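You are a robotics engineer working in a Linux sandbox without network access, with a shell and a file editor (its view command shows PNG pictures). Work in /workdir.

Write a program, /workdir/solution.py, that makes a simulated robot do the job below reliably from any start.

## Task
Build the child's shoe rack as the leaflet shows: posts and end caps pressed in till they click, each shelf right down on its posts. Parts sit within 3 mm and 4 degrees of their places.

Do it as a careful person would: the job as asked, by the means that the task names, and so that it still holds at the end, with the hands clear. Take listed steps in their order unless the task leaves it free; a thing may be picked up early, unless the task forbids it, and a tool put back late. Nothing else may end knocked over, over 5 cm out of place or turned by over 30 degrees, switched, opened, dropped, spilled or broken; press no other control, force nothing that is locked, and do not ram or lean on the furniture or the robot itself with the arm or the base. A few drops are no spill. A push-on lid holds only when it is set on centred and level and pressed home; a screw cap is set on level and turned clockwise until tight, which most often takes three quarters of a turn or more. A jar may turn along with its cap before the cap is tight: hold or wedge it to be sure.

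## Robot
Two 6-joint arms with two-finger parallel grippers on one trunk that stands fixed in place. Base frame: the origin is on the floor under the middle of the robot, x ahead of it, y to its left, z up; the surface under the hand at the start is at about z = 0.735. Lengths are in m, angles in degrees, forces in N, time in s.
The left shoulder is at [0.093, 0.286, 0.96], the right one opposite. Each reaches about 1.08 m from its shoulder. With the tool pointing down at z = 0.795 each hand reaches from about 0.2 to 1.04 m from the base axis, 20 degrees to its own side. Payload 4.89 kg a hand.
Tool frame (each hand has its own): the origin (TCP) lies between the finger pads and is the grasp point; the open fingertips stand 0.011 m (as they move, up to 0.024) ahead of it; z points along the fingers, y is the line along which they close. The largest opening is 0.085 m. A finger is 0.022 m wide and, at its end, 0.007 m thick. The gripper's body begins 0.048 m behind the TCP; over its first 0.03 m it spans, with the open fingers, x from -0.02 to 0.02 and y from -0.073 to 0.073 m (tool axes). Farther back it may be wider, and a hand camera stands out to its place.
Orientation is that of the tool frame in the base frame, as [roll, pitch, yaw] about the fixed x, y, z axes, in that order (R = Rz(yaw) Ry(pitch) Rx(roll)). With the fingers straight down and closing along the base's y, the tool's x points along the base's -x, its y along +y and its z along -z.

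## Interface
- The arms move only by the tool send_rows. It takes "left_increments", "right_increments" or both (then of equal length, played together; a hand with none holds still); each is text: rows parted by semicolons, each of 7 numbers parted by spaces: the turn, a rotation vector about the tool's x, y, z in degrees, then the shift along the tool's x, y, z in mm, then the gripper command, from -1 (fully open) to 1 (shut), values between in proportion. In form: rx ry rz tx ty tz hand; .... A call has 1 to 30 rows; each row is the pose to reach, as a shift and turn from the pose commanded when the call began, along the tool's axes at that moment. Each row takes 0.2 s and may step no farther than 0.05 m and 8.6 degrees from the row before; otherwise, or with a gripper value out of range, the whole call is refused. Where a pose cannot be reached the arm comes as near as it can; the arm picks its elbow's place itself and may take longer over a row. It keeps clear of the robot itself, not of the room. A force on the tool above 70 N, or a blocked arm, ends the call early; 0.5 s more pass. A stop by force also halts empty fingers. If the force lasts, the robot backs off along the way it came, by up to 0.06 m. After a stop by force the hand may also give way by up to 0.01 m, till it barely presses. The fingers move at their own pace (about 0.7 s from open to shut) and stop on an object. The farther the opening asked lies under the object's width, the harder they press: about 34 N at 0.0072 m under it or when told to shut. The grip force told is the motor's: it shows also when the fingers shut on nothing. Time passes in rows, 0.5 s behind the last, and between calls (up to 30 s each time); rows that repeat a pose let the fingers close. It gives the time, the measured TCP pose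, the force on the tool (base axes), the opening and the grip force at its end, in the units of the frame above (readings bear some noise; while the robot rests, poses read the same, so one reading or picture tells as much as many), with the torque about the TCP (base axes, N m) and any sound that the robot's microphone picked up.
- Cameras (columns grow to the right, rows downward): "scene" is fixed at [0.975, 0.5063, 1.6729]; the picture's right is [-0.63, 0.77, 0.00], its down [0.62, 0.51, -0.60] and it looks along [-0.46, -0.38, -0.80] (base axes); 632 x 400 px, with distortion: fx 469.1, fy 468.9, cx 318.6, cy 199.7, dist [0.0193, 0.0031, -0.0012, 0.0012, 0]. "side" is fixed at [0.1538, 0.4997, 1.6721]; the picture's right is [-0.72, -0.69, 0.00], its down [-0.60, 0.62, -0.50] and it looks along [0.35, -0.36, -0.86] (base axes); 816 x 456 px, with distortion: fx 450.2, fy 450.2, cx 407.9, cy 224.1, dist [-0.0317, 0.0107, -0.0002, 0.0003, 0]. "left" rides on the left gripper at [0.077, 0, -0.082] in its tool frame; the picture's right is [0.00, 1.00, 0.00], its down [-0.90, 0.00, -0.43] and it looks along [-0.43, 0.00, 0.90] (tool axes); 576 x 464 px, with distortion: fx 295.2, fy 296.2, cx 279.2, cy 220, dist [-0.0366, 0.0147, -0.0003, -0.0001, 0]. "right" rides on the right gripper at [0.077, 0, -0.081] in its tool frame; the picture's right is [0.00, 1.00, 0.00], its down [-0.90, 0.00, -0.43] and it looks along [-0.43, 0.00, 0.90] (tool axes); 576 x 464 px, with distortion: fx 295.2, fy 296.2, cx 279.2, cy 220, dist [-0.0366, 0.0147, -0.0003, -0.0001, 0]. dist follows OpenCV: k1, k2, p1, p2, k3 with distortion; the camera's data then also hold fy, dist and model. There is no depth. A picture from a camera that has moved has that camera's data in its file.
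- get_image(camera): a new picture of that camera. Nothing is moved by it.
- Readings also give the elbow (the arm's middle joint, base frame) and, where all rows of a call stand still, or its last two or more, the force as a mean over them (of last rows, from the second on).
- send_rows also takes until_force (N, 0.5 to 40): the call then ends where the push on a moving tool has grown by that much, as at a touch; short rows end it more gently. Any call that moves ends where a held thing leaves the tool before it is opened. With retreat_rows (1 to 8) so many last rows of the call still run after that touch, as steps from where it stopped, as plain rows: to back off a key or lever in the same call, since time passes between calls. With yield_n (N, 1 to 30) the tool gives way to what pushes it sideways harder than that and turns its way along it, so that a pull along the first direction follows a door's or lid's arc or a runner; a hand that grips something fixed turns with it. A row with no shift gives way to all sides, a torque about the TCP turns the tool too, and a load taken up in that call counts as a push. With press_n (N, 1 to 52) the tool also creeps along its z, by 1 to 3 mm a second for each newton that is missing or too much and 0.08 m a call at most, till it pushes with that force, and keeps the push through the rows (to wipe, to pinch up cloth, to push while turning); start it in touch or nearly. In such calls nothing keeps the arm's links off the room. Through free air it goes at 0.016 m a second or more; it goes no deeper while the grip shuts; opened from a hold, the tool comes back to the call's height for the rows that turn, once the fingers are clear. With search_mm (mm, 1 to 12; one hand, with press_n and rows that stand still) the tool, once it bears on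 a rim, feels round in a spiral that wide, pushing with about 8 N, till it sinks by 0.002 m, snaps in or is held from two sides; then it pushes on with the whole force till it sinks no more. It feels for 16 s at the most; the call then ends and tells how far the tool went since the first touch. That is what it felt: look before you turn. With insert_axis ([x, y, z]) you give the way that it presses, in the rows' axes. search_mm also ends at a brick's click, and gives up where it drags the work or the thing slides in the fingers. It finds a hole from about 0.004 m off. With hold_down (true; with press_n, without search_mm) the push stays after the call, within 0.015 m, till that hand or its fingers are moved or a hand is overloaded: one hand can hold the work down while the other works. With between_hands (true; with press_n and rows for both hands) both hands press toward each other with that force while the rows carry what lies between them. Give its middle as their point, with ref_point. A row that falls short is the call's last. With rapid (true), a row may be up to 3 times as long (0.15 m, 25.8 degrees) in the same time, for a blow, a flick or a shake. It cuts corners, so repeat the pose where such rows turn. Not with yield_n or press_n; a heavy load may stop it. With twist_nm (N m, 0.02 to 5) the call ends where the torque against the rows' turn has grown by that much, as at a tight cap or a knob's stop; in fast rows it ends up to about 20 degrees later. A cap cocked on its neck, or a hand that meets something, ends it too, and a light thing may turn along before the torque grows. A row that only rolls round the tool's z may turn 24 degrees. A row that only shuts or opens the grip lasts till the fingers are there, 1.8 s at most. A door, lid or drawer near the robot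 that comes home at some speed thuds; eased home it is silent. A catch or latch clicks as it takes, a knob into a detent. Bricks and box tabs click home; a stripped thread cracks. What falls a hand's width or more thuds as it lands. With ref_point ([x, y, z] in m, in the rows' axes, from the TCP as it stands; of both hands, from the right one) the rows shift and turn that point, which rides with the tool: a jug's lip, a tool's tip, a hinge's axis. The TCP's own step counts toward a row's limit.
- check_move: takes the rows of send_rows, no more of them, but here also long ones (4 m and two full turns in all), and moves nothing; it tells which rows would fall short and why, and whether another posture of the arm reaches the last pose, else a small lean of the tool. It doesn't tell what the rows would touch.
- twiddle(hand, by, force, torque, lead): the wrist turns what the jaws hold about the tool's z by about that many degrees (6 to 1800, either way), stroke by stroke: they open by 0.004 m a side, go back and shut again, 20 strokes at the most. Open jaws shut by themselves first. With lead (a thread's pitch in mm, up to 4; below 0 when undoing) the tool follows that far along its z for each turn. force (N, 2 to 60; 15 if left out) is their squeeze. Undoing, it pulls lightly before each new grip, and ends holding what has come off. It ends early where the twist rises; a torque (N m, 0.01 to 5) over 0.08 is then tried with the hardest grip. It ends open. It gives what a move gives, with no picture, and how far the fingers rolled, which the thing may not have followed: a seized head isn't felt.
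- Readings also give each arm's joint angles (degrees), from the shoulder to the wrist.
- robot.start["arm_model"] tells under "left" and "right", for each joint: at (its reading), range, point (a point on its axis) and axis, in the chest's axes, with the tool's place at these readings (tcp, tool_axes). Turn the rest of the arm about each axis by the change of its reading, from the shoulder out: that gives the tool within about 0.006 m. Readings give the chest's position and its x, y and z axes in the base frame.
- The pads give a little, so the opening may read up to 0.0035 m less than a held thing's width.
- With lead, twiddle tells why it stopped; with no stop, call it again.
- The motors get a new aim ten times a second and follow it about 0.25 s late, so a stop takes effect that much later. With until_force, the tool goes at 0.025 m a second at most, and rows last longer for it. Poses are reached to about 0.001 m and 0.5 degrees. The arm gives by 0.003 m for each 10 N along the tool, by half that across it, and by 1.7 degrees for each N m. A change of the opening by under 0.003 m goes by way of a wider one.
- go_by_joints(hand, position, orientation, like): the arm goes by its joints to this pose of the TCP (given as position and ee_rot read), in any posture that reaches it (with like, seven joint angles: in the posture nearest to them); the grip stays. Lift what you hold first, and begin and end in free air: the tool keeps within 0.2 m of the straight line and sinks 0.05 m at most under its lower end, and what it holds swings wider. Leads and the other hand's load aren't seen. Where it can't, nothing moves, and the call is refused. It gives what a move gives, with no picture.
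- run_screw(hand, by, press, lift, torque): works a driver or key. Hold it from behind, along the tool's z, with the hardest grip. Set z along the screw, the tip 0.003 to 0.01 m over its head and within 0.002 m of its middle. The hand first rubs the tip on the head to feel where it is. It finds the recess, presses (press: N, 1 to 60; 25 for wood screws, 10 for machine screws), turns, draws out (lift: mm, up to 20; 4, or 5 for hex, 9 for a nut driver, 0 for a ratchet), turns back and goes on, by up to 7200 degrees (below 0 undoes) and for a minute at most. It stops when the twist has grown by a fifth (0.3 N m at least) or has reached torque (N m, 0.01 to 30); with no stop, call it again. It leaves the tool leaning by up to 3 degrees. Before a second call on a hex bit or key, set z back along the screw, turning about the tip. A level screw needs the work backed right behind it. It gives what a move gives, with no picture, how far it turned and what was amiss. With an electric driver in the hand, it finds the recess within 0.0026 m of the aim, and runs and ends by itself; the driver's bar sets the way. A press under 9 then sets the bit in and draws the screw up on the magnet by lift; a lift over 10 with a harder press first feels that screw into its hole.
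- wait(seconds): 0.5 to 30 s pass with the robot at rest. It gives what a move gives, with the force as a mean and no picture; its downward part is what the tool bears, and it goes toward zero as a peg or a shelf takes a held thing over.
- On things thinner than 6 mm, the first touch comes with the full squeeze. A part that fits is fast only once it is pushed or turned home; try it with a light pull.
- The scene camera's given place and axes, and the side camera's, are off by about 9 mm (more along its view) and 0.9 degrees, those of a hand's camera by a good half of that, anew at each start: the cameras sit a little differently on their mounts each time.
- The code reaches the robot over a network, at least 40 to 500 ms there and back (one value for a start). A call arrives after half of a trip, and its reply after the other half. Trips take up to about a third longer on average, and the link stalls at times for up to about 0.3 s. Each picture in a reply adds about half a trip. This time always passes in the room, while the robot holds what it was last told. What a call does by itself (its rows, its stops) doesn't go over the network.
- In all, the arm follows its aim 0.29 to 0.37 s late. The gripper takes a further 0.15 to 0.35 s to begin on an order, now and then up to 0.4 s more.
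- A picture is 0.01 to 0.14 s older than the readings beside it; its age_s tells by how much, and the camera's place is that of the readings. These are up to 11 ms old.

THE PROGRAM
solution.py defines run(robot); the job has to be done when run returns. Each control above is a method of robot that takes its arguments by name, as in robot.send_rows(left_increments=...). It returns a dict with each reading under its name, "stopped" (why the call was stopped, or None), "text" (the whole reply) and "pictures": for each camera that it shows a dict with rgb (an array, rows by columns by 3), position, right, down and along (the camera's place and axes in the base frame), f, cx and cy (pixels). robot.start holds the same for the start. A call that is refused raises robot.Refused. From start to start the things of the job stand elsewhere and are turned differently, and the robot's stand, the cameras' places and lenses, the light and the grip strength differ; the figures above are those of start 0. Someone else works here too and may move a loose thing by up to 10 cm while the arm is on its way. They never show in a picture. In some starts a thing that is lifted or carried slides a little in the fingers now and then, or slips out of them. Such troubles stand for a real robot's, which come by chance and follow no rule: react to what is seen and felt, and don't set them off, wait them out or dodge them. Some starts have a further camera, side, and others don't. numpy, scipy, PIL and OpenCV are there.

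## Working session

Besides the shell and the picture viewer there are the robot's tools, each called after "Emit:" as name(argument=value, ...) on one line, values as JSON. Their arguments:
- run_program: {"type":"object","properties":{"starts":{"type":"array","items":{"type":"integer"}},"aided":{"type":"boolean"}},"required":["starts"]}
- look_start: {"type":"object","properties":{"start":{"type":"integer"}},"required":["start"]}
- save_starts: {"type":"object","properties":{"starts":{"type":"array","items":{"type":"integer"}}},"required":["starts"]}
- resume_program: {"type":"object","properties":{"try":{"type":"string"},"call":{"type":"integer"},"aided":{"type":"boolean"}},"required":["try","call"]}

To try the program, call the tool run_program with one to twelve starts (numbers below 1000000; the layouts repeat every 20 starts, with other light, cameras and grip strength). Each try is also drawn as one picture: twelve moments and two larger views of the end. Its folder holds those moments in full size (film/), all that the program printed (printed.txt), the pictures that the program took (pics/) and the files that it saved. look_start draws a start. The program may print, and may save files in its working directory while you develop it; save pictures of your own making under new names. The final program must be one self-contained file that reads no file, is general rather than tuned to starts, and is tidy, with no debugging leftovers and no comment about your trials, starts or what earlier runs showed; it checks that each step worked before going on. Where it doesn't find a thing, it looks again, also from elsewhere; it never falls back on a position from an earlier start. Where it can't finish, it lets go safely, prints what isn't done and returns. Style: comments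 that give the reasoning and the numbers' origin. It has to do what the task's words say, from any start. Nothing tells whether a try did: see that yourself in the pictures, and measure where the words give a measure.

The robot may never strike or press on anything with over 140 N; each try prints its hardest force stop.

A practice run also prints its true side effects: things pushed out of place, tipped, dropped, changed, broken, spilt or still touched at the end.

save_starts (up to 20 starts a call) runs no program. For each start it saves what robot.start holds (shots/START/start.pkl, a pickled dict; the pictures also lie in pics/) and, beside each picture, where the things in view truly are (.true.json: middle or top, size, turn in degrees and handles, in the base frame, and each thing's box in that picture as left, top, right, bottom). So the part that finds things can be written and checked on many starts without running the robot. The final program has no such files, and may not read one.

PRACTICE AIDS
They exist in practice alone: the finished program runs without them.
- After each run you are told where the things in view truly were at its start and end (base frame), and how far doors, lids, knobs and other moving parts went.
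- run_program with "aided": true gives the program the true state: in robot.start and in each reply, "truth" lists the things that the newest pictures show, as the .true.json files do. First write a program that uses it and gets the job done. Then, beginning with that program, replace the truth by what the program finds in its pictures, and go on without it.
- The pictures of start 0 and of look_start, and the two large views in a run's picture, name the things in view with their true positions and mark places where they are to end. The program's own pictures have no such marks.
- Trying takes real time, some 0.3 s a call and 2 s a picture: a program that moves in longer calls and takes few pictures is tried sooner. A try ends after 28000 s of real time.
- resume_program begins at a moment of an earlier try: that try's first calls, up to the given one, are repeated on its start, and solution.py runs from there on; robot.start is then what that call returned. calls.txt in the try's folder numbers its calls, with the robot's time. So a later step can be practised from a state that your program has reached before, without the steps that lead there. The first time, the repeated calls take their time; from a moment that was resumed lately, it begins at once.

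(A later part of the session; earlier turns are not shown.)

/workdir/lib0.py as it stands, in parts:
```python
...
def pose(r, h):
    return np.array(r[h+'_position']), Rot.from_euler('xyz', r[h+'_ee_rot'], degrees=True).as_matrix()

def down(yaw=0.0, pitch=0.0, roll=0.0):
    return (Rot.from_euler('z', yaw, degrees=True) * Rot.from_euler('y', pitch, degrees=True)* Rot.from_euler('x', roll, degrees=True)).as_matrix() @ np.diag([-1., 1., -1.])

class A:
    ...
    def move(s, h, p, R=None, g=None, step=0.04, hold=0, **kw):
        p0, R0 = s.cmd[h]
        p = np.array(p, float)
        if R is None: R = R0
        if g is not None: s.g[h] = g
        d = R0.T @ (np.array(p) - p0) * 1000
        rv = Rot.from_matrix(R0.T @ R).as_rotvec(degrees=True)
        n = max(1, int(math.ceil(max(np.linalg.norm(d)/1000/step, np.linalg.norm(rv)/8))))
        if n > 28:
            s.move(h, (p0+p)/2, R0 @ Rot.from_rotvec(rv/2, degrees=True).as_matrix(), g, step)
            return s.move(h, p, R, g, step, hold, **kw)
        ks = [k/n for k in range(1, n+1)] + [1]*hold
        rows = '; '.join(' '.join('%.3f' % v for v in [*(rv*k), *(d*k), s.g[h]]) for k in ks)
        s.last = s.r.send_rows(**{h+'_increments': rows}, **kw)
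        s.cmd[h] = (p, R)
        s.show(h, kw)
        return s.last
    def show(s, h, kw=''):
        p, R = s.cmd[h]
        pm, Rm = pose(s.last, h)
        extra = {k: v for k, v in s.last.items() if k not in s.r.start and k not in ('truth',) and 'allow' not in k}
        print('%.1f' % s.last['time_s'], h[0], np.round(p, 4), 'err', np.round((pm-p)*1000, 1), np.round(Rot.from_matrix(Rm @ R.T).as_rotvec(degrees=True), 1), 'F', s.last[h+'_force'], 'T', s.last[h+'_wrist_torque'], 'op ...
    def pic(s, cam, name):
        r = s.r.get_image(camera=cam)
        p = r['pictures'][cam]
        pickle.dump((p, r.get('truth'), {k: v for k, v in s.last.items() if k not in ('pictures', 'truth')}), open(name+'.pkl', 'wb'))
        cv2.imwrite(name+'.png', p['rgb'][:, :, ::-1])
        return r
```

View /workdir/tmp/a.png

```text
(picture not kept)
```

```bash
cd /workdir; cat > ba0.py <<'EOF'
import numpy as np, pickle, cv2, sys
from scipy.spatial.transform import Rotation as Rot
from scipy.optimize import least_squares
from scipy.ndimage import map_coordinates, gaussian_filter
class Cam:
    def __init__(s,p,corr=np.zeros(6)):
        s.p=p
        R=np.array([p['right'],p['down'],p['along']]).T
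        u,_,vt=np.linalg.svd(R); s.R0=u@vt; s.t0=np.array(p['position']); s.set(corr)
    def set(s,c):
        s.R=s.R0@Rot.from_rotvec(c[3:]).as_matrix(); s.t=s.t0+s.R0@c[:3]
    def proj(s,X):
        q=(X-s.t)@s.R; x=q[...,0]/q[...,2]; y=q[...,1]/q[...,2]
        k1,k2,p1,p2,k3=s.p['dist']; r2=x*x+y*y; d=1+r2*(k1+r2*(k2+r2*k3))
        return np.stack([s.p['f']*(x*d+2*p1*x*y+p2*(r2+2*x*x))+s.p['cx'], s.p['fy']*(y*d+p1*(r2+2*y*y)+2*p2*x*y)+s.p['cy']],-1)
th=np.linspace(0,2*np.pi,32,endpoint=False); U=np.stack([np.cos(th),np.sin(th),0*th],1)
def edges(cam,g,c,r,w):
    P=cam.proj(c+r*U); T=np.roll(P,-1,0)-np.roll(P,1,0); N=np.stack([T[:,1],-T[:,0]],1); N/=np.linalg.norm(N,axis=1)[:,None]
    N*=np.sign(np.sum(N*(P-P.mean(0))))
    s=np.arange(-w,w+.01,.25); Q=P[:,None]+N[:,None]*s[None,:,None]
    v=map_coordinates(g,[Q[...,1],Q[...,0]],order=1); d=np.gradient(v,axis=1)*4
    k=d.argmax(1); ok=(k>0)&(k<len(s)-1)
    wgt=np.maximum(d-0.5*d.max(1,keepdims=True),0)*(abs(s[None]-s[k][:,None])<=1.5)
    o=(wgt*s).sum(1)/(wgt.sum(1)+1e-9)
    return P+N*o[:,None],N,ok,d.max(1)
def coarse(cam,g,c,r,w=22):
    P=cam.proj(c+(r-.0012)*U); Q=cam.proj(c+(r+.0018)*U)
    d=np.mgrid[-w:w+1,-w:w+1].reshape(2,-1).T
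    f=lambda A: map_coordinates(g,[A[None,:,1]+d[:,1:],A[None,:,0]+d[:,:1]],order=1)
    sc=np.sort(f(Q)-f(P),axis=1)[:,:24].mean(1)
    return d[sc.argmax()],sc.max()
if __name__=='__main__':
  d='runs/003_start0/'
  cen={'b':(.602,.092),'y':(.497,.395),'r':(.497,-.211)}
  L=[(k,sx,sy) for k in cen for sx in(-1,1) for sy in(-1,1)]
  for h in('right','left'):
    V=[]
    for k in range(11):
        p=pickle.load(open(d+f'{h}{k:02d}.pkl','rb'))[0]
        V.append((Cam(p),gaussian_filter(np.log(p['rgb'].max(2)+8.),.6)))
    def lm(x,j):
        k,sx,sy=L[j]; i='byr'.index(k); o=x[10+3*i:13+3*i]
        v=np.array([sx*x[6],sy*x[7]]); v=v+o[2]*np.array([-v[1],v[0]])
        return np.array([*(cen[k]+o[:2]+v),x[9]])
    x=np.r_[np.zeros(6),.095,.12,.0102,.777,np.zeros(9)]
    obs=[]
    for i,(cam,g) in enumerate(V):
        for j in range(12):
            c=lm(x,j); u=cam.proj(c); v=cam.t-c
            if 25<u[0]<550 and 25<u[1]<440 and v[2]/np.linalg.norm(v)>.72:
                dd,sc=coarse(cam,g,c,.0102)
                if sc>.15: obs.append((i,j,u+dd,sc))
    def res(y):
        for cam,g in V: cam.set(y)
        return np.concatenate([V[i][0].proj(lm(np.r_[y,x[6:]],j))-u for i,j,u,sc in obs])
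    s=least_squares(res,x[:6],loss='cauchy',x_scale=.001); x[:6]=s.x
    r=np.linalg.norm(res(s.x).reshape(-1,2),axis=1); print(len(obs),np.round(r,1))
    obs=[o for o,e in zip(obs,r) if e<3]
    for w in(3,2,2):
        for cam,g in V: cam.set(x)
        E=[edges(*V[i],lm(x,j),x[8],w) for i,j,u,sc in obs]
        def res2(x):
            for cam,g in V: cam.set(x)
            return np.concatenate([(np.sum((V[o[0]][0].proj(lm(x,o[1])+x[8]*U)-e[0])*e[1],1))*e[2] for o,e in zip(obs,E)])
        s=least_squares(res2,x,loss='cauchy',f_scale=.4,x_scale=.001); x=s.x
    r=res2(x).reshape(len(obs),-1)
    print(h,'cam',np.round(x[:3]*1e3,2),np.round(np.degrees(x[3:6]),2),'geom',np.round(x[6:10]*1e3,2),'off',np.round(x[10:]*1e3,1),'rms',np.median(abs(r))*1.48)
    for o,e,rr in zip(obs,E,r):
        sh=np.linalg.lstsq(e[1],rr,rcond=None)[0]; print((o[0],L[o[1]][0],*np.round(sh,1).tolist()),end=' ')
    print(); np.save(f'tmp/cal_{h}.npy',x[:6])
EOF
python3 ba0.py
```

```text
37 [ 1.2  1.1  1.6  1.3  0.8  2.4  2.3  0.8  1.  26.9  1.9  3.  22.7  0.7
  0.3  1.2  1.   0.9  0.2  0.2  2.   1.   1.1  1.6  2.   2.7  2.   3.
  3.1  3.6  1.8  1.8  1.6  1.6  2.8  1.1  3. ]Traceback (most recent call last):
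  File "/workdir/ba0.py", line 60, in <module>
    for cam,g in V: cam.set(x)
                    ~~~~~~~^^^
  File "/workdir/ba0.py", line 11, in set
    s.R=s.R0@Rot.from_rotvec(c[3:]).as_matrix(); s.t=s.t0+s.R0@c[:3]
             ~~~~~~~~~~~~~~~^^^^^^^
  File "scipy/spatial/transform/_rotation.pyx", line 1280, in scipy.spatial.transform._rotation.Rotation.from_rotvec
ValueError: Expected `rot_vec` to have shape (3,) or (N, 3), got (16,)
```

```bash
cd /workdir; sed -i 's/from_rotvec(c\[3:\])/from_rotvec(c[3:6])/' ba0.py; python3 ba0.py
```

```text
37 [ 1.2  1.1  1.6  1.3  0.8  2.4  2.3  0.8  1.  26.9  1.9  3.  22.7  0.7
  0.3  1.2  1.   0.9  0.2  0.2  2.   1.   1.1  1.6  2.   2.7  2.   3.
  3.1  3.6  1.8  1.8  1.6  1.6  2.8  1.1  3. ]
right cam [-3.57 -2.88 -4.32] [-0.07 -0.23  0.15] geom [ 95.94 121.03   9.64 776.1 ] off [ 0.   0.6 -0.4  0.1  0.7  0.5 -0.   0.6 -1.3] rms 0.22487339634394338
(0, 'b', 0.1, -0.1) (0, 'b', 0.2, 0.0) (0, 'b', -0.1, -0.1) (0, 'y', 0.0, 0.2) (0, 'y', 0.2, 0.0) (0, 'r', 0.2, 0.2) (0, 'r', -0.0, 0.2) (1, 'b', -0.2, -0.1) (1, 'b', 0.2, 0.1) (1, 'y', 0.1, 0.1) (1, 'r', -0.2, 0.1) (2, 'b', -0.1, -0.0) (2, 'b', -0.2, -0.3) (2, 'b', 0.2, 0.1) (2, 'r', 0.3, -0.4) (3, 'b', 0.0, 0.1) (3, 'b', -0.2, 0.1) (3, 'b', 0.2, 0.0) (3, 'y', 0.1, -0.0) (4, 'b', -0.0, -0.1) (4, 'b', -0.1, -0.1) (4, 'b', 0.4, -0.3) (4, 'y', -0.4, -0.1) (4, 'r', -0.1, -0.1) (5, 'b', -0.0, 0.0) (8, 'b', -0.1, 0.1) (8, 'r', -0.1, -0.1) (8, 'r', -0.0, -0.1) (9, 'b', 0.2, 0.1) (9, 'r', 0.1, -0.1) (10, 'b', -0.1, 0.2) (10, 'y', 0.0, -0.1) 
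38 [0.7 2.3 0.2 2.5 0.7 2.  1.8 1.5 2.1 1.  1.3 1.9 2.4 1.  0.4 0.5 0.1 1.5
 1.4 2.2 0.8 1.7 8.3 1.3 2.8 2.3 4.9 0.4 4.2 0.3 1.9 2.5 1.1 1.3 1.9 3.4
 0.4 3.9]
left cam [6.47 3.51 0.09] [-0.4   0.15 -0.13] geom [ 95.91 120.93   9.65 776.69] off [-0.  -0.5 -0.5  0.1 -0.5  0.2 -0.1 -0.4 -0.6] rms 0.2553023970334453
(0, 'b', 0.0, 0.0) (0, 'b', 0.2, 0.2) (0, 'b', 0.2, 0.1) (0, 'y', 0.0, 0.3) (0, 'y', 0.2, 0.0) (0, 'r', 0.1, 0.2) (0, 'r', 0.1, 0.2) (1, 'b', -0.1, -0.1) (1, 'b', 0.4, -0.0) (1, 'b', -0.2, -0.1) (1, 'y', 0.2, 0.0) (1, 'r', -0.1, -0.1) (2, 'b', 0.2, 0.0) (2, 'b', -0.2, -0.1) (2, 'b', 0.2, -0.1) (2, 'y', 0.0, -0.3) (3, 'b', -0.3, 0.1) (3, 'b', 0.0, -0.1) (3, 'b', -0.0, 0.3) (3, 'r', -0.0, -0.0) (4, 'b', -0.2, -0.2) (4, 'b', -0.1, -0.1) (4, 'y', -0.2, -0.2) (4, 'r', -0.0, -0.1) (5, 'b', 0.0, 0.0) (6, 'r', -0.0, -0.0) (7, 'r', -0.2, 0.1) (7, 'r', -0.1, -0.0) (8, 'b', 0.1, 0.3) (8, 'r', -0.2, -0.2) (8, 'r', 0.1, 0.1) (9, 'b', 0.1, 0.0) (10, 'b', -0.1, 0.1) 
```

```bash
cd /workdir; cat > tmp/geo.py <<'EOF'
import sys; sys.path.insert(0,'/workdir')
from ba0 import *
def load(f,h='right'):
    p=pickle.load(open(f,'rb'))[0]; return Cam(p,np.load(f'tmp/cal_{h}.npy')),p['rgb']
def rect(cam,im,o,ax,ay,n=(300,260),s=3):
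    gy,gx=np.mgrid[0:n[1]*s,0:n[0]*s]
    X=np.array(o)+(gx[...,None]/s-n[0]/2)*np.array(ax)*1e-3+(gy[...,None]/s-n[1]/2)*np.array(ay)*1e-3
    u=cam.proj(X).astype(np.float32)
    r=cv2.remap(im[:,:,::-1].copy(),u[...,0],u[...,1],cv2.INTER_CUBIC)
    for k in range(-n[0]//2//10*10,n[0]//2+1,10):
        x=int((k+n[0]/2)*s); cv2.line(r,(x,0),(x,10),(255,255,255),1)
        if k%20==0: cv2.putText(r,str(k),(x-8,22),0,.35,(255,255,255))
    for k in range(-n[1]//2//10*10,n[1]//2+1,10):
        y=int((k+n[1]/2)*s); cv2.line(r,(0,y),(10,y),(255,255,255),1); cv2.putText(r,str(k),(12,y+4),0,.35,(255,255,255))
    return r
if __name__=='__main__':
    # slat edges by colour in several views -> triangulate
    rows=[]
    for f in ['runs/003_start0/right04.pkl','runs/003_start0/right05.pkl','runs/003_start0/right06.pkl','runs/002_start0/sock1.pkl','runs/003_start0/right09.pkl','runs/003_start0/right10.pkl']:
        cam,im=load(f)
        y=np.arange(-.135,.135,.0001); x0=0.53 if cam.t[0]<0.55 else .66
        X=np.stack([y*0+x0,y+.0926,y*0+.770],1); u=cam.proj(X)
        v=map_coordinates(gaussian_filter(im[...,2].astype(float),.6),[u[:,1],u[:,0]],order=1)
        d=np.gradient(gaussian_filter(v,3))*10
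        from scipy.signal import find_peaks
        print(np.round(cam.t-[0,.0926,0],3),'up',np.round(y[find_peaks(d,height=15)[0]]*1e3,1),'dn',np.round(y[find_peaks(-d,height=15)[0]]*1e3,1))
    cam,im=load('runs/002_start0/cap1.pkl')
    a=rect(cam,im,[.602-.096-.002,.0926,.761],[0,1,0],[0,0,1],(280,60),5)
    cam,im=load('runs/002_start0/post2.pkl')
    b=rect(cam,im,[.497+.096-.002,-.2104,.761],[0,1,0],[0,0,1],(280,60),5)
    cam,im=load('runs/002_start0/sock1.pkl')
    c=rect(cam,im,[.602-.096,.0926,.773],[0,1,0],[1,0,0],(280,60),5)
    cv2.imwrite('tmp/a.png',np.vstack([a,b,c]))
EOF
python3 tmp/geo.py
```

```text
[ 0.555 -0.003  1.006] up [-120.6  -80.8  -49.9   -8.9   31.2   71.2  119.3] dn [-130.9 -107.4  -74.1  -70.8  -32.9  -31.2    8.9   50.3   88.1  132.3]
[0.425 0.115 0.915] up [-57.7 -51.5 -10.1  31.3  72.7 117.6] dn [-35.4   6.2   7.3  14.6  48.3  89.6  92.1 124.4]
[ 0.442 -0.124  0.927] up [-124.1  -92.   -90.3  -45.7  -14.2   -8.    24.8   32.8] dn [-118.4  -72.5  -31.    10.3   51.4   55.1]
[ 0.47  -0.095  0.913] up [-124.2  -90.9  -51.8  -48.8  -12.9   -7.9   26.1   33.4] dn [-118.8 -115.7  -72.6  -31.1   10.3   51.5   62.6]
[ 0.613 -0.126  1.033] up [-124.7  -92.2  -51.9  -49.6  -12.4   -8.3   27.2   32.7   67.1   74.
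  120.1] dn [-118.3  -73.7  -31.7    9.2   50.5   91.3  126.5]
[0.616 0.112 1.034] up [-126.3  -91.6  -50.7   -9.4   31.7   73.   118. ] dn [-120.7  -74.4  -33.5    7.7   12.1   48.9   51.9   90.7  123.9]
```

View /workdir/tmp/a.png

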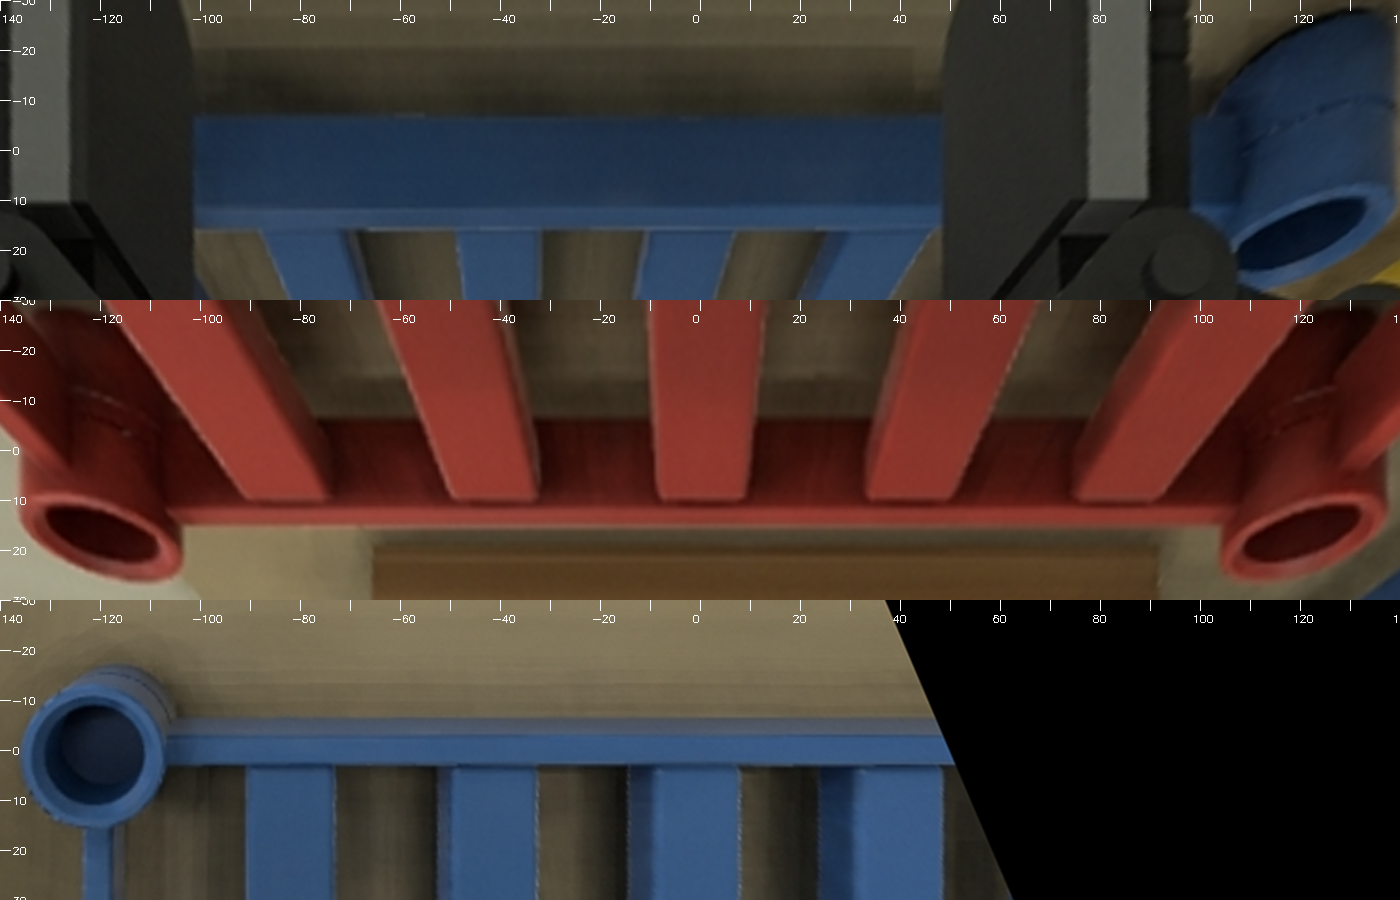

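```bash
cd /workdir; python3 - <<'EOF'
s=open('lib0.py').read()
s=s.replace("""        s.cmd[h] = (p, R)
        s.show(h, kw)
        return s.last
""","""        s.cmd[h] = (p, R)
        s.show(h, kw)
        pm, Rm = pose(s.last, h)
        if s.last['stopped'] or kw or np.linalg.norm(pm-p) > 0.002:
            s.cmd[h] = (pm, R)
        return s.last
    def exact(s, h, p, R=None, g=None, tol=0.0007, **kw):
        p = np.array(p, float)
        s.move(h, p, R, g, **kw)
        for k in range(3):
            e = p - pose(s.last, h)[0]
            if np.linalg.norm(e[:2]) < tol and abs(e[2]) < 0.002: break
            s.move(h, s.cmd[h][0] + e*(1 if k == 0 else .7))
        s.cmd[h] = (p, s.cmd[h][1])
    def grip(s, h, w):
        return s.move(h, s.cmd[h][0], g=1-2*w/0.085)
""").replace("print('%.1f' % s.last['time_s'], h[0], np.round(p, 4), 'err', np.round((pm-p)*1000, 1), np.round(Rot.from_matrix(Rm @ R.T).as_rotvec(degrees=True), 1),","print('%.1f' % s.last['time_s'], h[0], pm,")
open('lib0.py','w').write(s)
EOF
cat lib0.py > solution.py; cat >> solution.py <<'EOF'

def run(robot):
    a = A(robot)
    B = np.array([0.602, 0.092, 0])
    G = 1-2*0.036/0.085
    for k, (h, py, sx, sy) in enumerate([('right', -0.115, 1, -1), ('right', -0.167, -1, -1), ('left', 0.299, 1, 1), ('left', 0.351, -1, 1)]):
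        print('== post', k)
        a.exact(h, [0.675, py, 0.925], down(), g=G)
        a.pic(h, f'p{k}a')
        a.move(h, [0.675, py, 0.872])
        a.grip(h, 0)
        a.pic(h, f'p{k}b')
        a.move(h, [0.675, py, 1.05], step=0.03)
        S = B + [0.096*sx, 0.121*sy, 0]
        a.move(h, S + [0, 0, 1.05])
        a.exact(h, S + [0, 0, 0.779+0.125+0.006])
        a.pic(h, f'p{k}c')
        if k == 0:
            for z in range(2, 34, 2):
                a.move(h, S + [0, 0, 0.779+0.125+0.006-z*0.001]); a.cmd[h] = (S + [0, 0, 0.779+0.125+0.006-z*0.001], down())
                if a.last[h+'_force'][2] > 45: break
        elif k == 1:
            r = a.move(h, S + [0, 0, 0.779+0.125-0.025], until_force=8, step=0.005)
            print(r['text'])
            r = a.move(h, a.cmd[h][0], press_n=35, hold=6)
            print(r['text'])
        else:
            a.move(h, a.cmd[h][0] + [0.003*(k-1), 0, 0])
            r = a.move(h, a.cmd[h][0] + [0, 0, -0.03], until_force=5, step=0.005)
            r = a.move(h, a.cmd[h][0], press_n=35, hold=6, search_mm=6)
            print(r['text'])
        a.pic(h, f'p{k}d')
        a.move(h, a.cmd[h][0] + [0, 0, 0.02], until_force=40 if k==0 else 8, step=0.005) if k in (1,) else None
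        a.grip(h, 0.04)
        a.move(h, a.cmd[h][0] + [0, 0, 0.06])
        r = a.pic(h, f'p{k}e')
        print([(t['centre'], t['tilt']) for t in r['truth'] if 'steel' in t['name'] or 'blue' in t['name']] if isinstance(r['truth'], list) else r['truth'])
        if k == 1: a.move(h, [0.5, -0.25, 1.05])
EOF
```

```text
(no output)
```

Emit:
run_program(starts=[0], aided=true)

```text
start 0: the program ran to its end; ended at 130 s after 90 calls; force stops 0; side effects: none; picture: runs/004_start0/film.png
truly, at the start (base frame, m): blue rack shelf middle [0.602, 0.092, 0.761], turned -90.0 degrees; yellow rack shelf middle [0.497, 0.395, 0.761], turned -90.0 degrees; red rack shelf middle [0.497, -0.211, 0.761], turned -90.0 degrees; steel post middle [0.675, 0.455, 0.817], turned -90.0 degrees; steel post middle [0.675, 0.403, 0.817], turned -90.0 degrees; steel post middle [0.675, 0.351, 0.817], turned -90.0 degrees; steel post middle [0.675, 0.299, 0.817], turned -90.0 degrees; steel post middle [0.675, -0.115, 0.817], turned -90.0 degrees; steel post middle [0.675, -0.167, 0.817], turned -90.0 degrees; steel post middle [0.675, -0.219, 0.817], turned -90.0 degrees; steel post middle [0.675, -0.271, 0.817], turned -90.0 degrees; end cap middle [0.447, 0.216, 0.758], turned -47.0 degrees; end cap middle [0.427, 0.122, 0.758], turned -90.0 degrees; end cap middle [0.427, 0.062, 0.758], turned -90.0 degrees; end cap middle [0.427, 0.002, 0.758], turned -90.0 degrees; post block middle [0.675, -0.193, 0.754], turned -90.0 degrees
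truly, at the end (base frame, m): blue rack shelf middle [0.599, 0.091, 0.761], turned -90.0 degrees; yellow rack shelf middle [0.497, 0.395, 0.761], turned -90.0 degrees; red rack shelf middle [0.497, -0.211, 0.761], turned -90.0 degrees; steel post middle [0.675, 0.455, 0.817], turned -90.0 degrees; steel post middle [0.675, 0.403, 0.817], turned -90.0 degrees; steel post middle [0.513, 0.216, 0.849], turned -89.0 degrees; steel post middle [0.704, 0.217, 0.849], turned -89.0 degrees; steel post middle [0.694, -0.031, 0.833], turned -104.0 degrees; steel post middle [0.502, -0.029, 0.833], turned -90.0 degrees; steel post middle [0.675, -0.219, 0.817], turned -90.0 degrees; steel post middle [0.675, -0.271, 0.817], turned -90.0 degrees; end cap middle [0.447, 0.216, 0.758], turned -47.0 degrees; end cap middle [0.427, 0.122, 0.758], turned -90.0 degrees; end cap middle [0.427, 0.062, 0.758], turned -90.0 degrees; end cap middle [0.427, 0.002, 0.758], turned -90.0 degrees; beige work board middle [0.547, 0.092, 0.739], turned -90.0 degrees
[0.0, -0.01, 0.0] open 0.0189 33.9 None  
105.4 l [0.5067 0.2129 1.051 ] F [-0.6, 0.1, -0.5] T [0.0, -0.04, -0.01] open 0.0189 33.5 None  
106.9 l [0.5058 0.2126 0.9094] F [0.0, -0.3, -0.1] T [-0.02, -0.01, -0.01] open 0.0189 33.6 None  
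108.1 l [0.5119 0.2122 0.9096] F [0.6, -0.9, 0.5] T [0.01, 0.0, -0.02] open 0.0189 33.9 None  
109.5 l [0.5119 0.212  0.9042] F [0.7, 0.2, 1.6] T [-0.01, -0.01, 0.0] open 0.0189 33.6 stopped in row 4 (left hand): the force on the tool changed by as much as was asked; the commanded pose now lies on the row's line, as far along as the tool got {'until_force': 5} {'stopped in row 4 (left hand)': "the force on the tool changed by as much as was asked; the commanded pose now lies on the row's line, as far along as the tool got"}
126.8 l [0.5134 0.2174 0.9035] F [-1.9, -1.8, 8.3] T [-0.18, 0.24, -0.02] open 0.0189 33.4 None {'press_n': 35, 'search_mm': 6} {'left_mean force': [-0.25, -0.27, 7.6], 'right_mean force': [0.05, 0.01, -0.04], 'the left tool went since the first touch': [0.0011, 0.0055, -0.0008]}
time_s: 126.8
left_position: [0.5134, 0.2174, 0.9035]
left_ee_rot: [-179.7, -0.3, -179.9]
left_force: [-1.9, -1.8, 8.3]
left_mean force: [-0.25, -0.27, 7.6]
left_wrist_torque: [-0.18, 0.24, -0.02]
left_opening: 0.0189
left_grasp_force: 33.4
left_joint angles: [8.2, 8.7, 0.0, 118.0, 126.5, 89.6, 8.3]
left_elbow: [0.1223, 0.4029, 1.3811]
right_position: [0.4991, -0.2506, 1.0504]
right_ee_rot: [-180.0, -0.1, -180.0]
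right_force: [-0.4, 0.1, 0.2]
right_mean force: [0.05, 0.01, -0.04]
right_wrist_torque: [0.01, 0.01, -0.04]
right_opening: 0.0406
right_grasp_force: 0.0
right_joint angles: [4.6, -4.0, 0.0, 107.5, 103.4, 90.0, 4.6]
right_elbow: [0.029, -0.4143, 1.3867]
left joints allow a turn about the tool's z of: [180.0, -160.0]
the left tool went since the first touch: [0.0011, 0.0055, -0.0008]
chest position: [-0.0002, -0.0003, 0.9601]
chest axes: [[1.0, 0.0, 0.0002], [0.0, 1.0, 0.0001], [-0.0002, -0.0001, 1.0]]
128.9 l [0.5135 0.2175 0.9036] F [0.3, -0.1, 0.6] T [0.01, -0.03, -0.03] open 0.0405 0.0 None  {'left_mean force': [-0.06, 0.16, 0.05], 'right_mean force': [0.09, 0.25, 0.04]}
130.1 l [0.5134 0.2187 0.9614] F [0.9, -0.2, -0.5] T [0.01, 0.01, 0.03] open 0.0405 0.1 None  
[([0.599, 0.091, 0.761], 0), ([0.675, 0.455, 0.817], 0), ([0.675, 0.403, 0.817], 0), ([0.513, 0.216, 0.849], 0), ([0.704, 0.217, 0.849], 0), ([0.694, -0.031, 0.833], 0), ([0.502, -0.029, 0.833], 0), ([0.675, -0.219, 0.817], 0), ([0.675, -0.271, 0.817], 0)]
```

```bash
cd /workdir; grep -E '^[0-9=\[]|sound|click|heard' runs/004_start0/printed.txt | sed -e "s/the force on the tool changed by as much as was asked; the commanded pose now lies on the row's line, as far along as the tool got/UF/g" -e "s/'[a-z]*_mean force'/mf/g" | cut -c1-260 | head -75
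```

```text
== post 0
1.4 r [ 0.6763 -0.1158  0.9235] F [-0.2, 0.2, -0.6] T [0.01, 0.04, 0.01] open 0.036 0.0 None  
2.4 r [ 0.6743 -0.1146  0.9258] F [-0.3, 0.1, -0.1] T [-0.01, -0.01, 0.0] open 0.036 0.1 None  
3.4 r [ 0.6754 -0.1146  0.9261] F [-0.4, 0.2, -0.4] T [0.0, 0.0, 0.02] open 0.036 0.0 None  
4.8 r [ 0.6747 -0.1154  0.8736] F [0.7, 0.3, -0.3] T [0.01, 0.0, 0.02] open 0.036 0.1 None  
6.1 r [ 0.6746 -0.1154  0.8736] F [-0.8, 0.7, 0.5] T [-0.01, -0.01, -0.02] open 0.0186 33.8 None  {mf: [0.12, 0.26, -0.03], mf: [-0.17, 0.03, -0.17]}
8.3 r [ 0.6732 -0.1157  1.052 ] F [0.1, -0.5, -0.5] T [-0.01, -0.01, 0.0] open 0.0186 33.5 None  
9.7 r [ 0.6994 -0.0287  1.0498] F [-0.6, 0.1, -0.6] T [-0.01, 0.03, -0.02] open 0.0186 33.8 None  
11.3 r [ 0.7006 -0.0271  0.9098] F [0.8, -0.4, -0.3] T [-0.01, -0.01, -0.01] open 0.0186 33.7 None  
12.3 r [ 0.6974 -0.0298  0.9094] F [0.1, 0.2, -0.4] T [0.0, -0.01, -0.01] open 0.0186 33.3 None  
13.3 r [ 0.6974 -0.0298  0.9093] F [0.8, 0.2, 0.0] T [0.02, -0.03, 0.0] open 0.0186 33.8 None  
14.3 r [ 0.6976 -0.0283  0.9102] F [-0.1, 0.0, -0.1] T [-0.01, 0.03, 0.0] open 0.0186 33.9 None  
15.4 r [ 0.6976 -0.0285  0.9079] F [0.3, -0.1, -0.5] T [-0.02, -0.04, 0.0] open 0.0186 34.2 None  
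16.5 r [ 0.6973 -0.0285  0.9063] F [-0.3, 0.7, 0.3] T [0.0, 0.02, 0.03] open 0.0186 33.7 None  
17.5 r [ 0.6973 -0.0284  0.904 ] F [0.1, -0.1, 0.0] T [0.02, -0.04, -0.01] open 0.0186 34.0 None  
18.5 r [ 0.6973 -0.0288  0.9017] F [0.1, -1.6, -0.9] T [-0.03, -0.01, -0.05] open 0.0186 33.9 None  
19.4 r [ 0.6973 -0.029   0.9   ] F [0.9, 0.2, -0.2] T [-0.04, -0.04, -0.01] open 0.0186 34.1 None  
20.4 r [ 0.6972 -0.0289  0.898 ] F [1.5, -0.9, -0.3] T [0.01, 0.01, -0.02] open 0.0186 33.7 None  
21.4 r [ 0.6975 -0.0288  0.8961] F [0.5, -0.1, 0.0] T [0.01, -0.01, -0.02] open 0.0186 34.2 None  
22.4 r [ 0.6974 -0.0287  0.8937] F [-0.7, 0.4, -0.1] T [0.0, 0.0, -0.03] open 0.0186 34.2 None  
23.4 r [ 0.6974 -0.0289  0.892 ] F [0.5, 0.0, 0.2] T [-0.03, -0.01, 0.0] open 0.0186 34.0 None  
24.4 r [ 0.6974 -0.029   0.8904] F [-0.5, 1.2, 1.6] T [0.0, 0.01, -0.01] open 0.0186 33.1 None  
25.4 r [ 0.6974 -0.0292  0.8896] F [-0.5, -0.6, 3.1] T [-0.01, 0.03, -0.03] open 0.0186 33.8 None  {'heard': 'snap'}
26.4 r [ 0.6974 -0.0293  0.8896] F [-0.7, -0.4, 6.3] T [-0.05, 0.0, -0.05] open 0.0186 34.1 None  
27.4 r [ 0.6975 -0.0292  0.8896] F [-1.1, -0.3, 11.4] T [-0.07, 0.09, -0.08] open 0.0186 33.6 None  
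28.4 r [ 0.6975 -0.0292  0.8896] F [-1.8, -0.8, 15.1] T [-0.07, 0.12, -0.04] open 0.0186 34.1 None  
29.4 r [ 0.6977 -0.0292  0.8896] F [-2.4, -2.4, 18.1] T [-0.09, 0.2, -0.02] open 0.0186 33.7 None  
30.4 r [ 0.6979 -0.0292  0.8896] F [-4.2, -2.1, 22.6] T [-0.11, 0.21, 0.0] open 0.0186 33.7 None  
33.0 r [ 0.6978 -0.0292  0.8896] F [0.4, -0.1, -1.5] T [0.01, -0.01, 0.01] open 0.0404 0.0 None  {mf: [-0.13, -0.06, 0.09], mf: [-0.42, -0.11, 0.25]}
34.2 r [ 0.6976 -0.0284  0.9378] F [0.7, -0.2, -0.7] T [0.04, 0.04, 0.02] open 0.0404 0.1 None  
[([0.602, 0.092, 0.761], 0), ([0.675, 0.455, 0.817], 0), ([0.675, 0.403, 0.817], 0), ([0.675, 0.351, 0.817], 0), ([0.675, 0.299, 0.817], 0), ([0.698, -0.029, 0.833], 0), ([0.675, -0.167, 0.817], 0), ([0.675, -0.219, 0.817], 0), ([0.675, -0.271, 0.817], 0)]
== post 1
36.0 r [ 0.6748 -0.1681  0.9268] F [0.6, 0.8, -0.3] T [0.01, 0.02, 0.02] open 0.0364 0.0 None  
36.9 r [ 0.6753 -0.1661  0.924 ] F [-0.3, 0.4, 0.1] T [0.0, -0.01, -0.01] open 0.0364 0.0 None  
37.9 r [ 0.6746 -0.167   0.9249] F [0.2, 0.3, -0.4] T [0.02, -0.01, 0.03] open 0.0364 0.1 None  
39.3 r [ 0.6743 -0.166   0.8722] F [0.2, -1.1, 0.0] T [0.02, 0.01, -0.02] open 0.0364 0.0 None  
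40.9 r [ 0.6742 -0.1661  0.8722] F [-0.3, -0.3, 0.3] T [-0.04, -0.02, -0.03] open 0.019 33.8 None  {mf: [0.07, 0.06, 0.0], mf: [-0.09, -0.11, -0.08]}
43.1 r [ 0.6747 -0.1676  1.049 ] F [-0.7, 0.1, -0.6] T [0.0, 0.05, -0.02] open 0.019 33.6 None  
45.1 r [ 0.5064 -0.0295  1.048 ] F [0.5, 0.3, 0.0] T [-0.01, 0.01, 0.03] open 0.019 33.6 None  
46.7 r [ 0.5051 -0.0282  0.9113] F [-0.4, 0.9, 0.1] T [-0.01, -0.01, 0.01] open 0.019 34.0 None  
47.7 r [ 0.5058 -0.0292  0.9106] F [-0.4, -1.0, -0.1] T [0.02, -0.02, 0.02] open 0.019 34.2 None  
50.0 r [ 0.5055 -0.0292  0.888 ] F [-2.5, -1.3, 1.8] T [0.09, 0.03, 0.01] open 0.019 33.8 stopped in row 7 (right hand): UF {'until_force': 8} {'heard': 'snap', 'stopped in row 7 (right hand)': "UF"}
heard: snap
52.2 r [ 0.5074 -0.029   0.8809] F [-5.2, -3.4, 26.3] T [-0.07, 0.06, 0.0] open 0.019 33.9 None {'press_n': 35} {mf: [0.24, -0.1, -0.04], mf: [-5.57, -3.38, 23.14]}
54.2 r [ 0.507  -0.0288  0.8885] F [0.3, -0.5, -3.5] T [-0.14, 0.12, -0.04] open 0.019 33.2 None {'until_force': 8} 
55.6 r [ 0.5069 -0.0291  0.8895] F [-0.4, 0.2, -0.6] T [-0.03, 0.0, 0.01] open 0.0406 0.0 None  {mf: [0.01, 0.06, -0.01], mf: [0.11, -0.16, -0.75]}
56.8 r [ 0.5072 -0.029   0.9496] F [0.0, -0.2, 0.2] T [-0.03, -0.04, 0.04] open 0.0406 0.0 None  
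[([0.599, 0.091, 0.761], 0), ([0.675, 0.455, 0.817], 0), ([0.675, 0.403, 0.817], 0), ([0.675, 0.351, 0.817], 0), ([0.675, 0.299, 0.817], 0), ([0.694, -0.031, 0.833], 0), ([0.502, -0.029, 0.833], 0), ([0.675, -0.219, 0.817], 0), ([0.675, -0.271, 0.817], 0)]
59.2 r [ 0.4989 -0.2509  1.0507] F [-1.4, -0.2, 0.3] T [-0.02, 0.0, 0.01] open 0.0406 0.1 None  
== post 2
61.7 l [0.6758 0.2988 0.9257] F [-0.3, 0.2, 0.2] T [-0.01, 0.04, -0.02] open 0.0362 0.0 None  
62.7 l [0.6746 0.2991 0.9246] F [0.1, -0.2, 0.2] T [0.0, 0.0, 0.02] open 0.0362 0.0 None  
64.0 l [0.6743 0.3    0.8724] F [0.3, 0.1, 0.9] T [-0.01, -0.01, -0.03] open 0.0362 0.0 None  
65.5 l [0.6744 0.3    0.8726] F [-0.6, 0.0, 0.2] T [0.02, -0.02, -0.02] open 0.0189 33.9 None  {mf: [-0.11, -0.05, 0.06], mf: [0.09, 0.02, 0.01]}
67.6 l [0.674  0.2986 1.0498] F [0.0, 0.0, 0.9] T [0.03, 0.01, 0.02] open 0.0189 34.0 None  
69.0 l [0.6968 0.2129 1.0471] F [-0.4, -0.2, -1.2] T [0.02, 0.0, 0.01] open 0.0189 34.0 None  
70.6 l [0.6959 0.2127 0.9122] F [0.0, -0.2, -0.1] T [0.04, -0.02, 0.02] open 0.0189 33.5 None  
71.6 l [0.699  0.2129 0.91  ] F [-0.5, 0.0, 0.0] T [-0.02, -0.04, 0.0] open 0.0189 34.2 None  
72.6 l [0.699  0.2129 0.91  ] F [0.2, 0.6, 0.2] T [0.02, -0.02, 0.04] open 0.0189 33.7 None  
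73.6 l [0.6986 0.2136 0.9098] F [0.6, -0.5, -0.1] T [0.01, -0.03, -0.01] open 0.0189 34.2 None  
74.8 l [0.7024 0.214  0.9101] F [1.0, -0.3, 0.0] T [0.0, 0.02, 0.01] open 0.0189 33.7 None  
76.0 l [0.7013 0.2135 0.9065] F [0.3, 0.5, 0.5] T [0.01, -0.02, 0.03] open 0.0189 34.5 stopped in row 3 (left hand): UF {'until_force': 5} {'stopped in row 3 (left hand)': "UF"}
93.4 l [0.7028 0.2191 0.9055] F [-1.3, -1.6, 6.8] T [-0.2, 0.25, -0.01] open 0.0189 33.7 None {'press_n': 35, 'search_mm': 6} {mf: [-0.3, -0.36, 7.59], mf: [0.01, 0.04, 0.01], 'the left tool went since the first touch': [0.0014, 0.0055, -0.0009]}
95.4 l [0.7029 0.2191 0.9056] F [-0.1, -0.4, -0.5] T [-0.02, 0.0, 0.0] open 0.0404 0.0 None  {mf: [0.15, 0.07, -0.08], mf: [0.09, -0.02, 0.1]}
96.6 l [0.7029 0.2216 0.9609] F [-0.9, -0.1, 0.3] T [-0.02, -0.02, 0.01] open 0.0404 0.1 None  
[([0.599, 0.091, 0.761], 0), ([0.675, 0.455, 0.817], 0), ([0.675, 0.403, 0.817], 0), ([0.675, 0.351, 0.817], 0), ([0.704, 0.217, 0.849], 0), ([0.694, -0.031, 0.833], 0), ([0.502, -0.029, 0.833], 0), ([0.675, -0.219, 0.817], 0), ([0.675, -0.271, 0.817], 0)]
== post 3
98.4 l [0.6746 0.3515 0.9266] F [0.4, 0.1, 0.6] T [-0.03, 0.0, -0.01] open 0.0364 0.1 None  
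99.8 l [0.674  0.3509 0.8722] F [0.1, 0.4, 0.1] T [0.02, -0.03, 0.03] open 0.0364 0.1 None  
101.2 l [0.674  0.3509 0.8722] F [0.7, 0.2, -0.2] T [-0.01, 0.02, -0.03] open 0.0189 33.8 None  {mf: [-0.03, 0.14, 0.2], mf: [-0.07, 0.15, 0.0]}
103.4 l [0.675  0.3503 1.0515] F [-0.8, 0.6, -1.1] T [0.0, -0.01, 0.0] open 0.0189 33.9 None  
105.4 l [0.5067 0.2129 1.051 ] F [-0.6, 0.1, -0.5] T [0.0, -0.04, -0.01] open 0.0189 33.5 None  
106.9 l [0.5058 0.2126 0.9094] F [0.0, -0.3, -0.1] T [-0.02, -0.01, -0.01] open 0.0189 33.6 None  
108.1 l [0.5119 0.2122 0.9096] F [0.6, -0.9, 0.5] T [0.01, 0.0, -0.02] open 0.0189 33.9 None  
109.5 l [0.5119 0.212  0.9042] F [0.7, 0.2, 1.6] T [-0.01, -0.01, 0.0] open 0.0189 33.6 stopped in row 4 (left hand): UF {'until_force': 5} {'stopped in row 4 (left hand)': "UF"}
```

```bash
cd /workdir; cat > mont.py <<'EOF'
import sys,cv2,numpy as np
def mont(files,cols,s,out='tmp/a.png'):
    ims=[]
    for f in files:
        im=cv2.imread(f) if isinstance(f,str) else f
        im=cv2.resize(im,None,fx=s,fy=s,interpolation=cv2.INTER_AREA if s<1 else cv2.INTER_CUBIC)
        if isinstance(f,str): cv2.putText(im,f.split('/')[-1][:-4],(3,12),0,.45,(0,255,255))
        ims.append(im)
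    H=max(i.shape[0] for i in ims); W=max(i.shape[1] for i in ims)
    ims=[cv2.copyMakeBorder(i,0,H-i.shape[0],0,W-i.shape[1],0) for i in ims]
    while len(ims)%cols: ims.append(ims[0]*0)
    cv2.imwrite(out,np.vstack([np.hstack(ims[i:i+cols]) for i in range(0,len(ims),cols)]))
if __name__=='__main__':
    mont(sys.argv[3:],int(sys.argv[1]),float(sys.argv[2]))
EOF
python3 mont.py 3 0.9 runs/004_start0/p0{a,b,c,d,e}.png runs/004_start0/p1c.png
```

```text
(no output)
```

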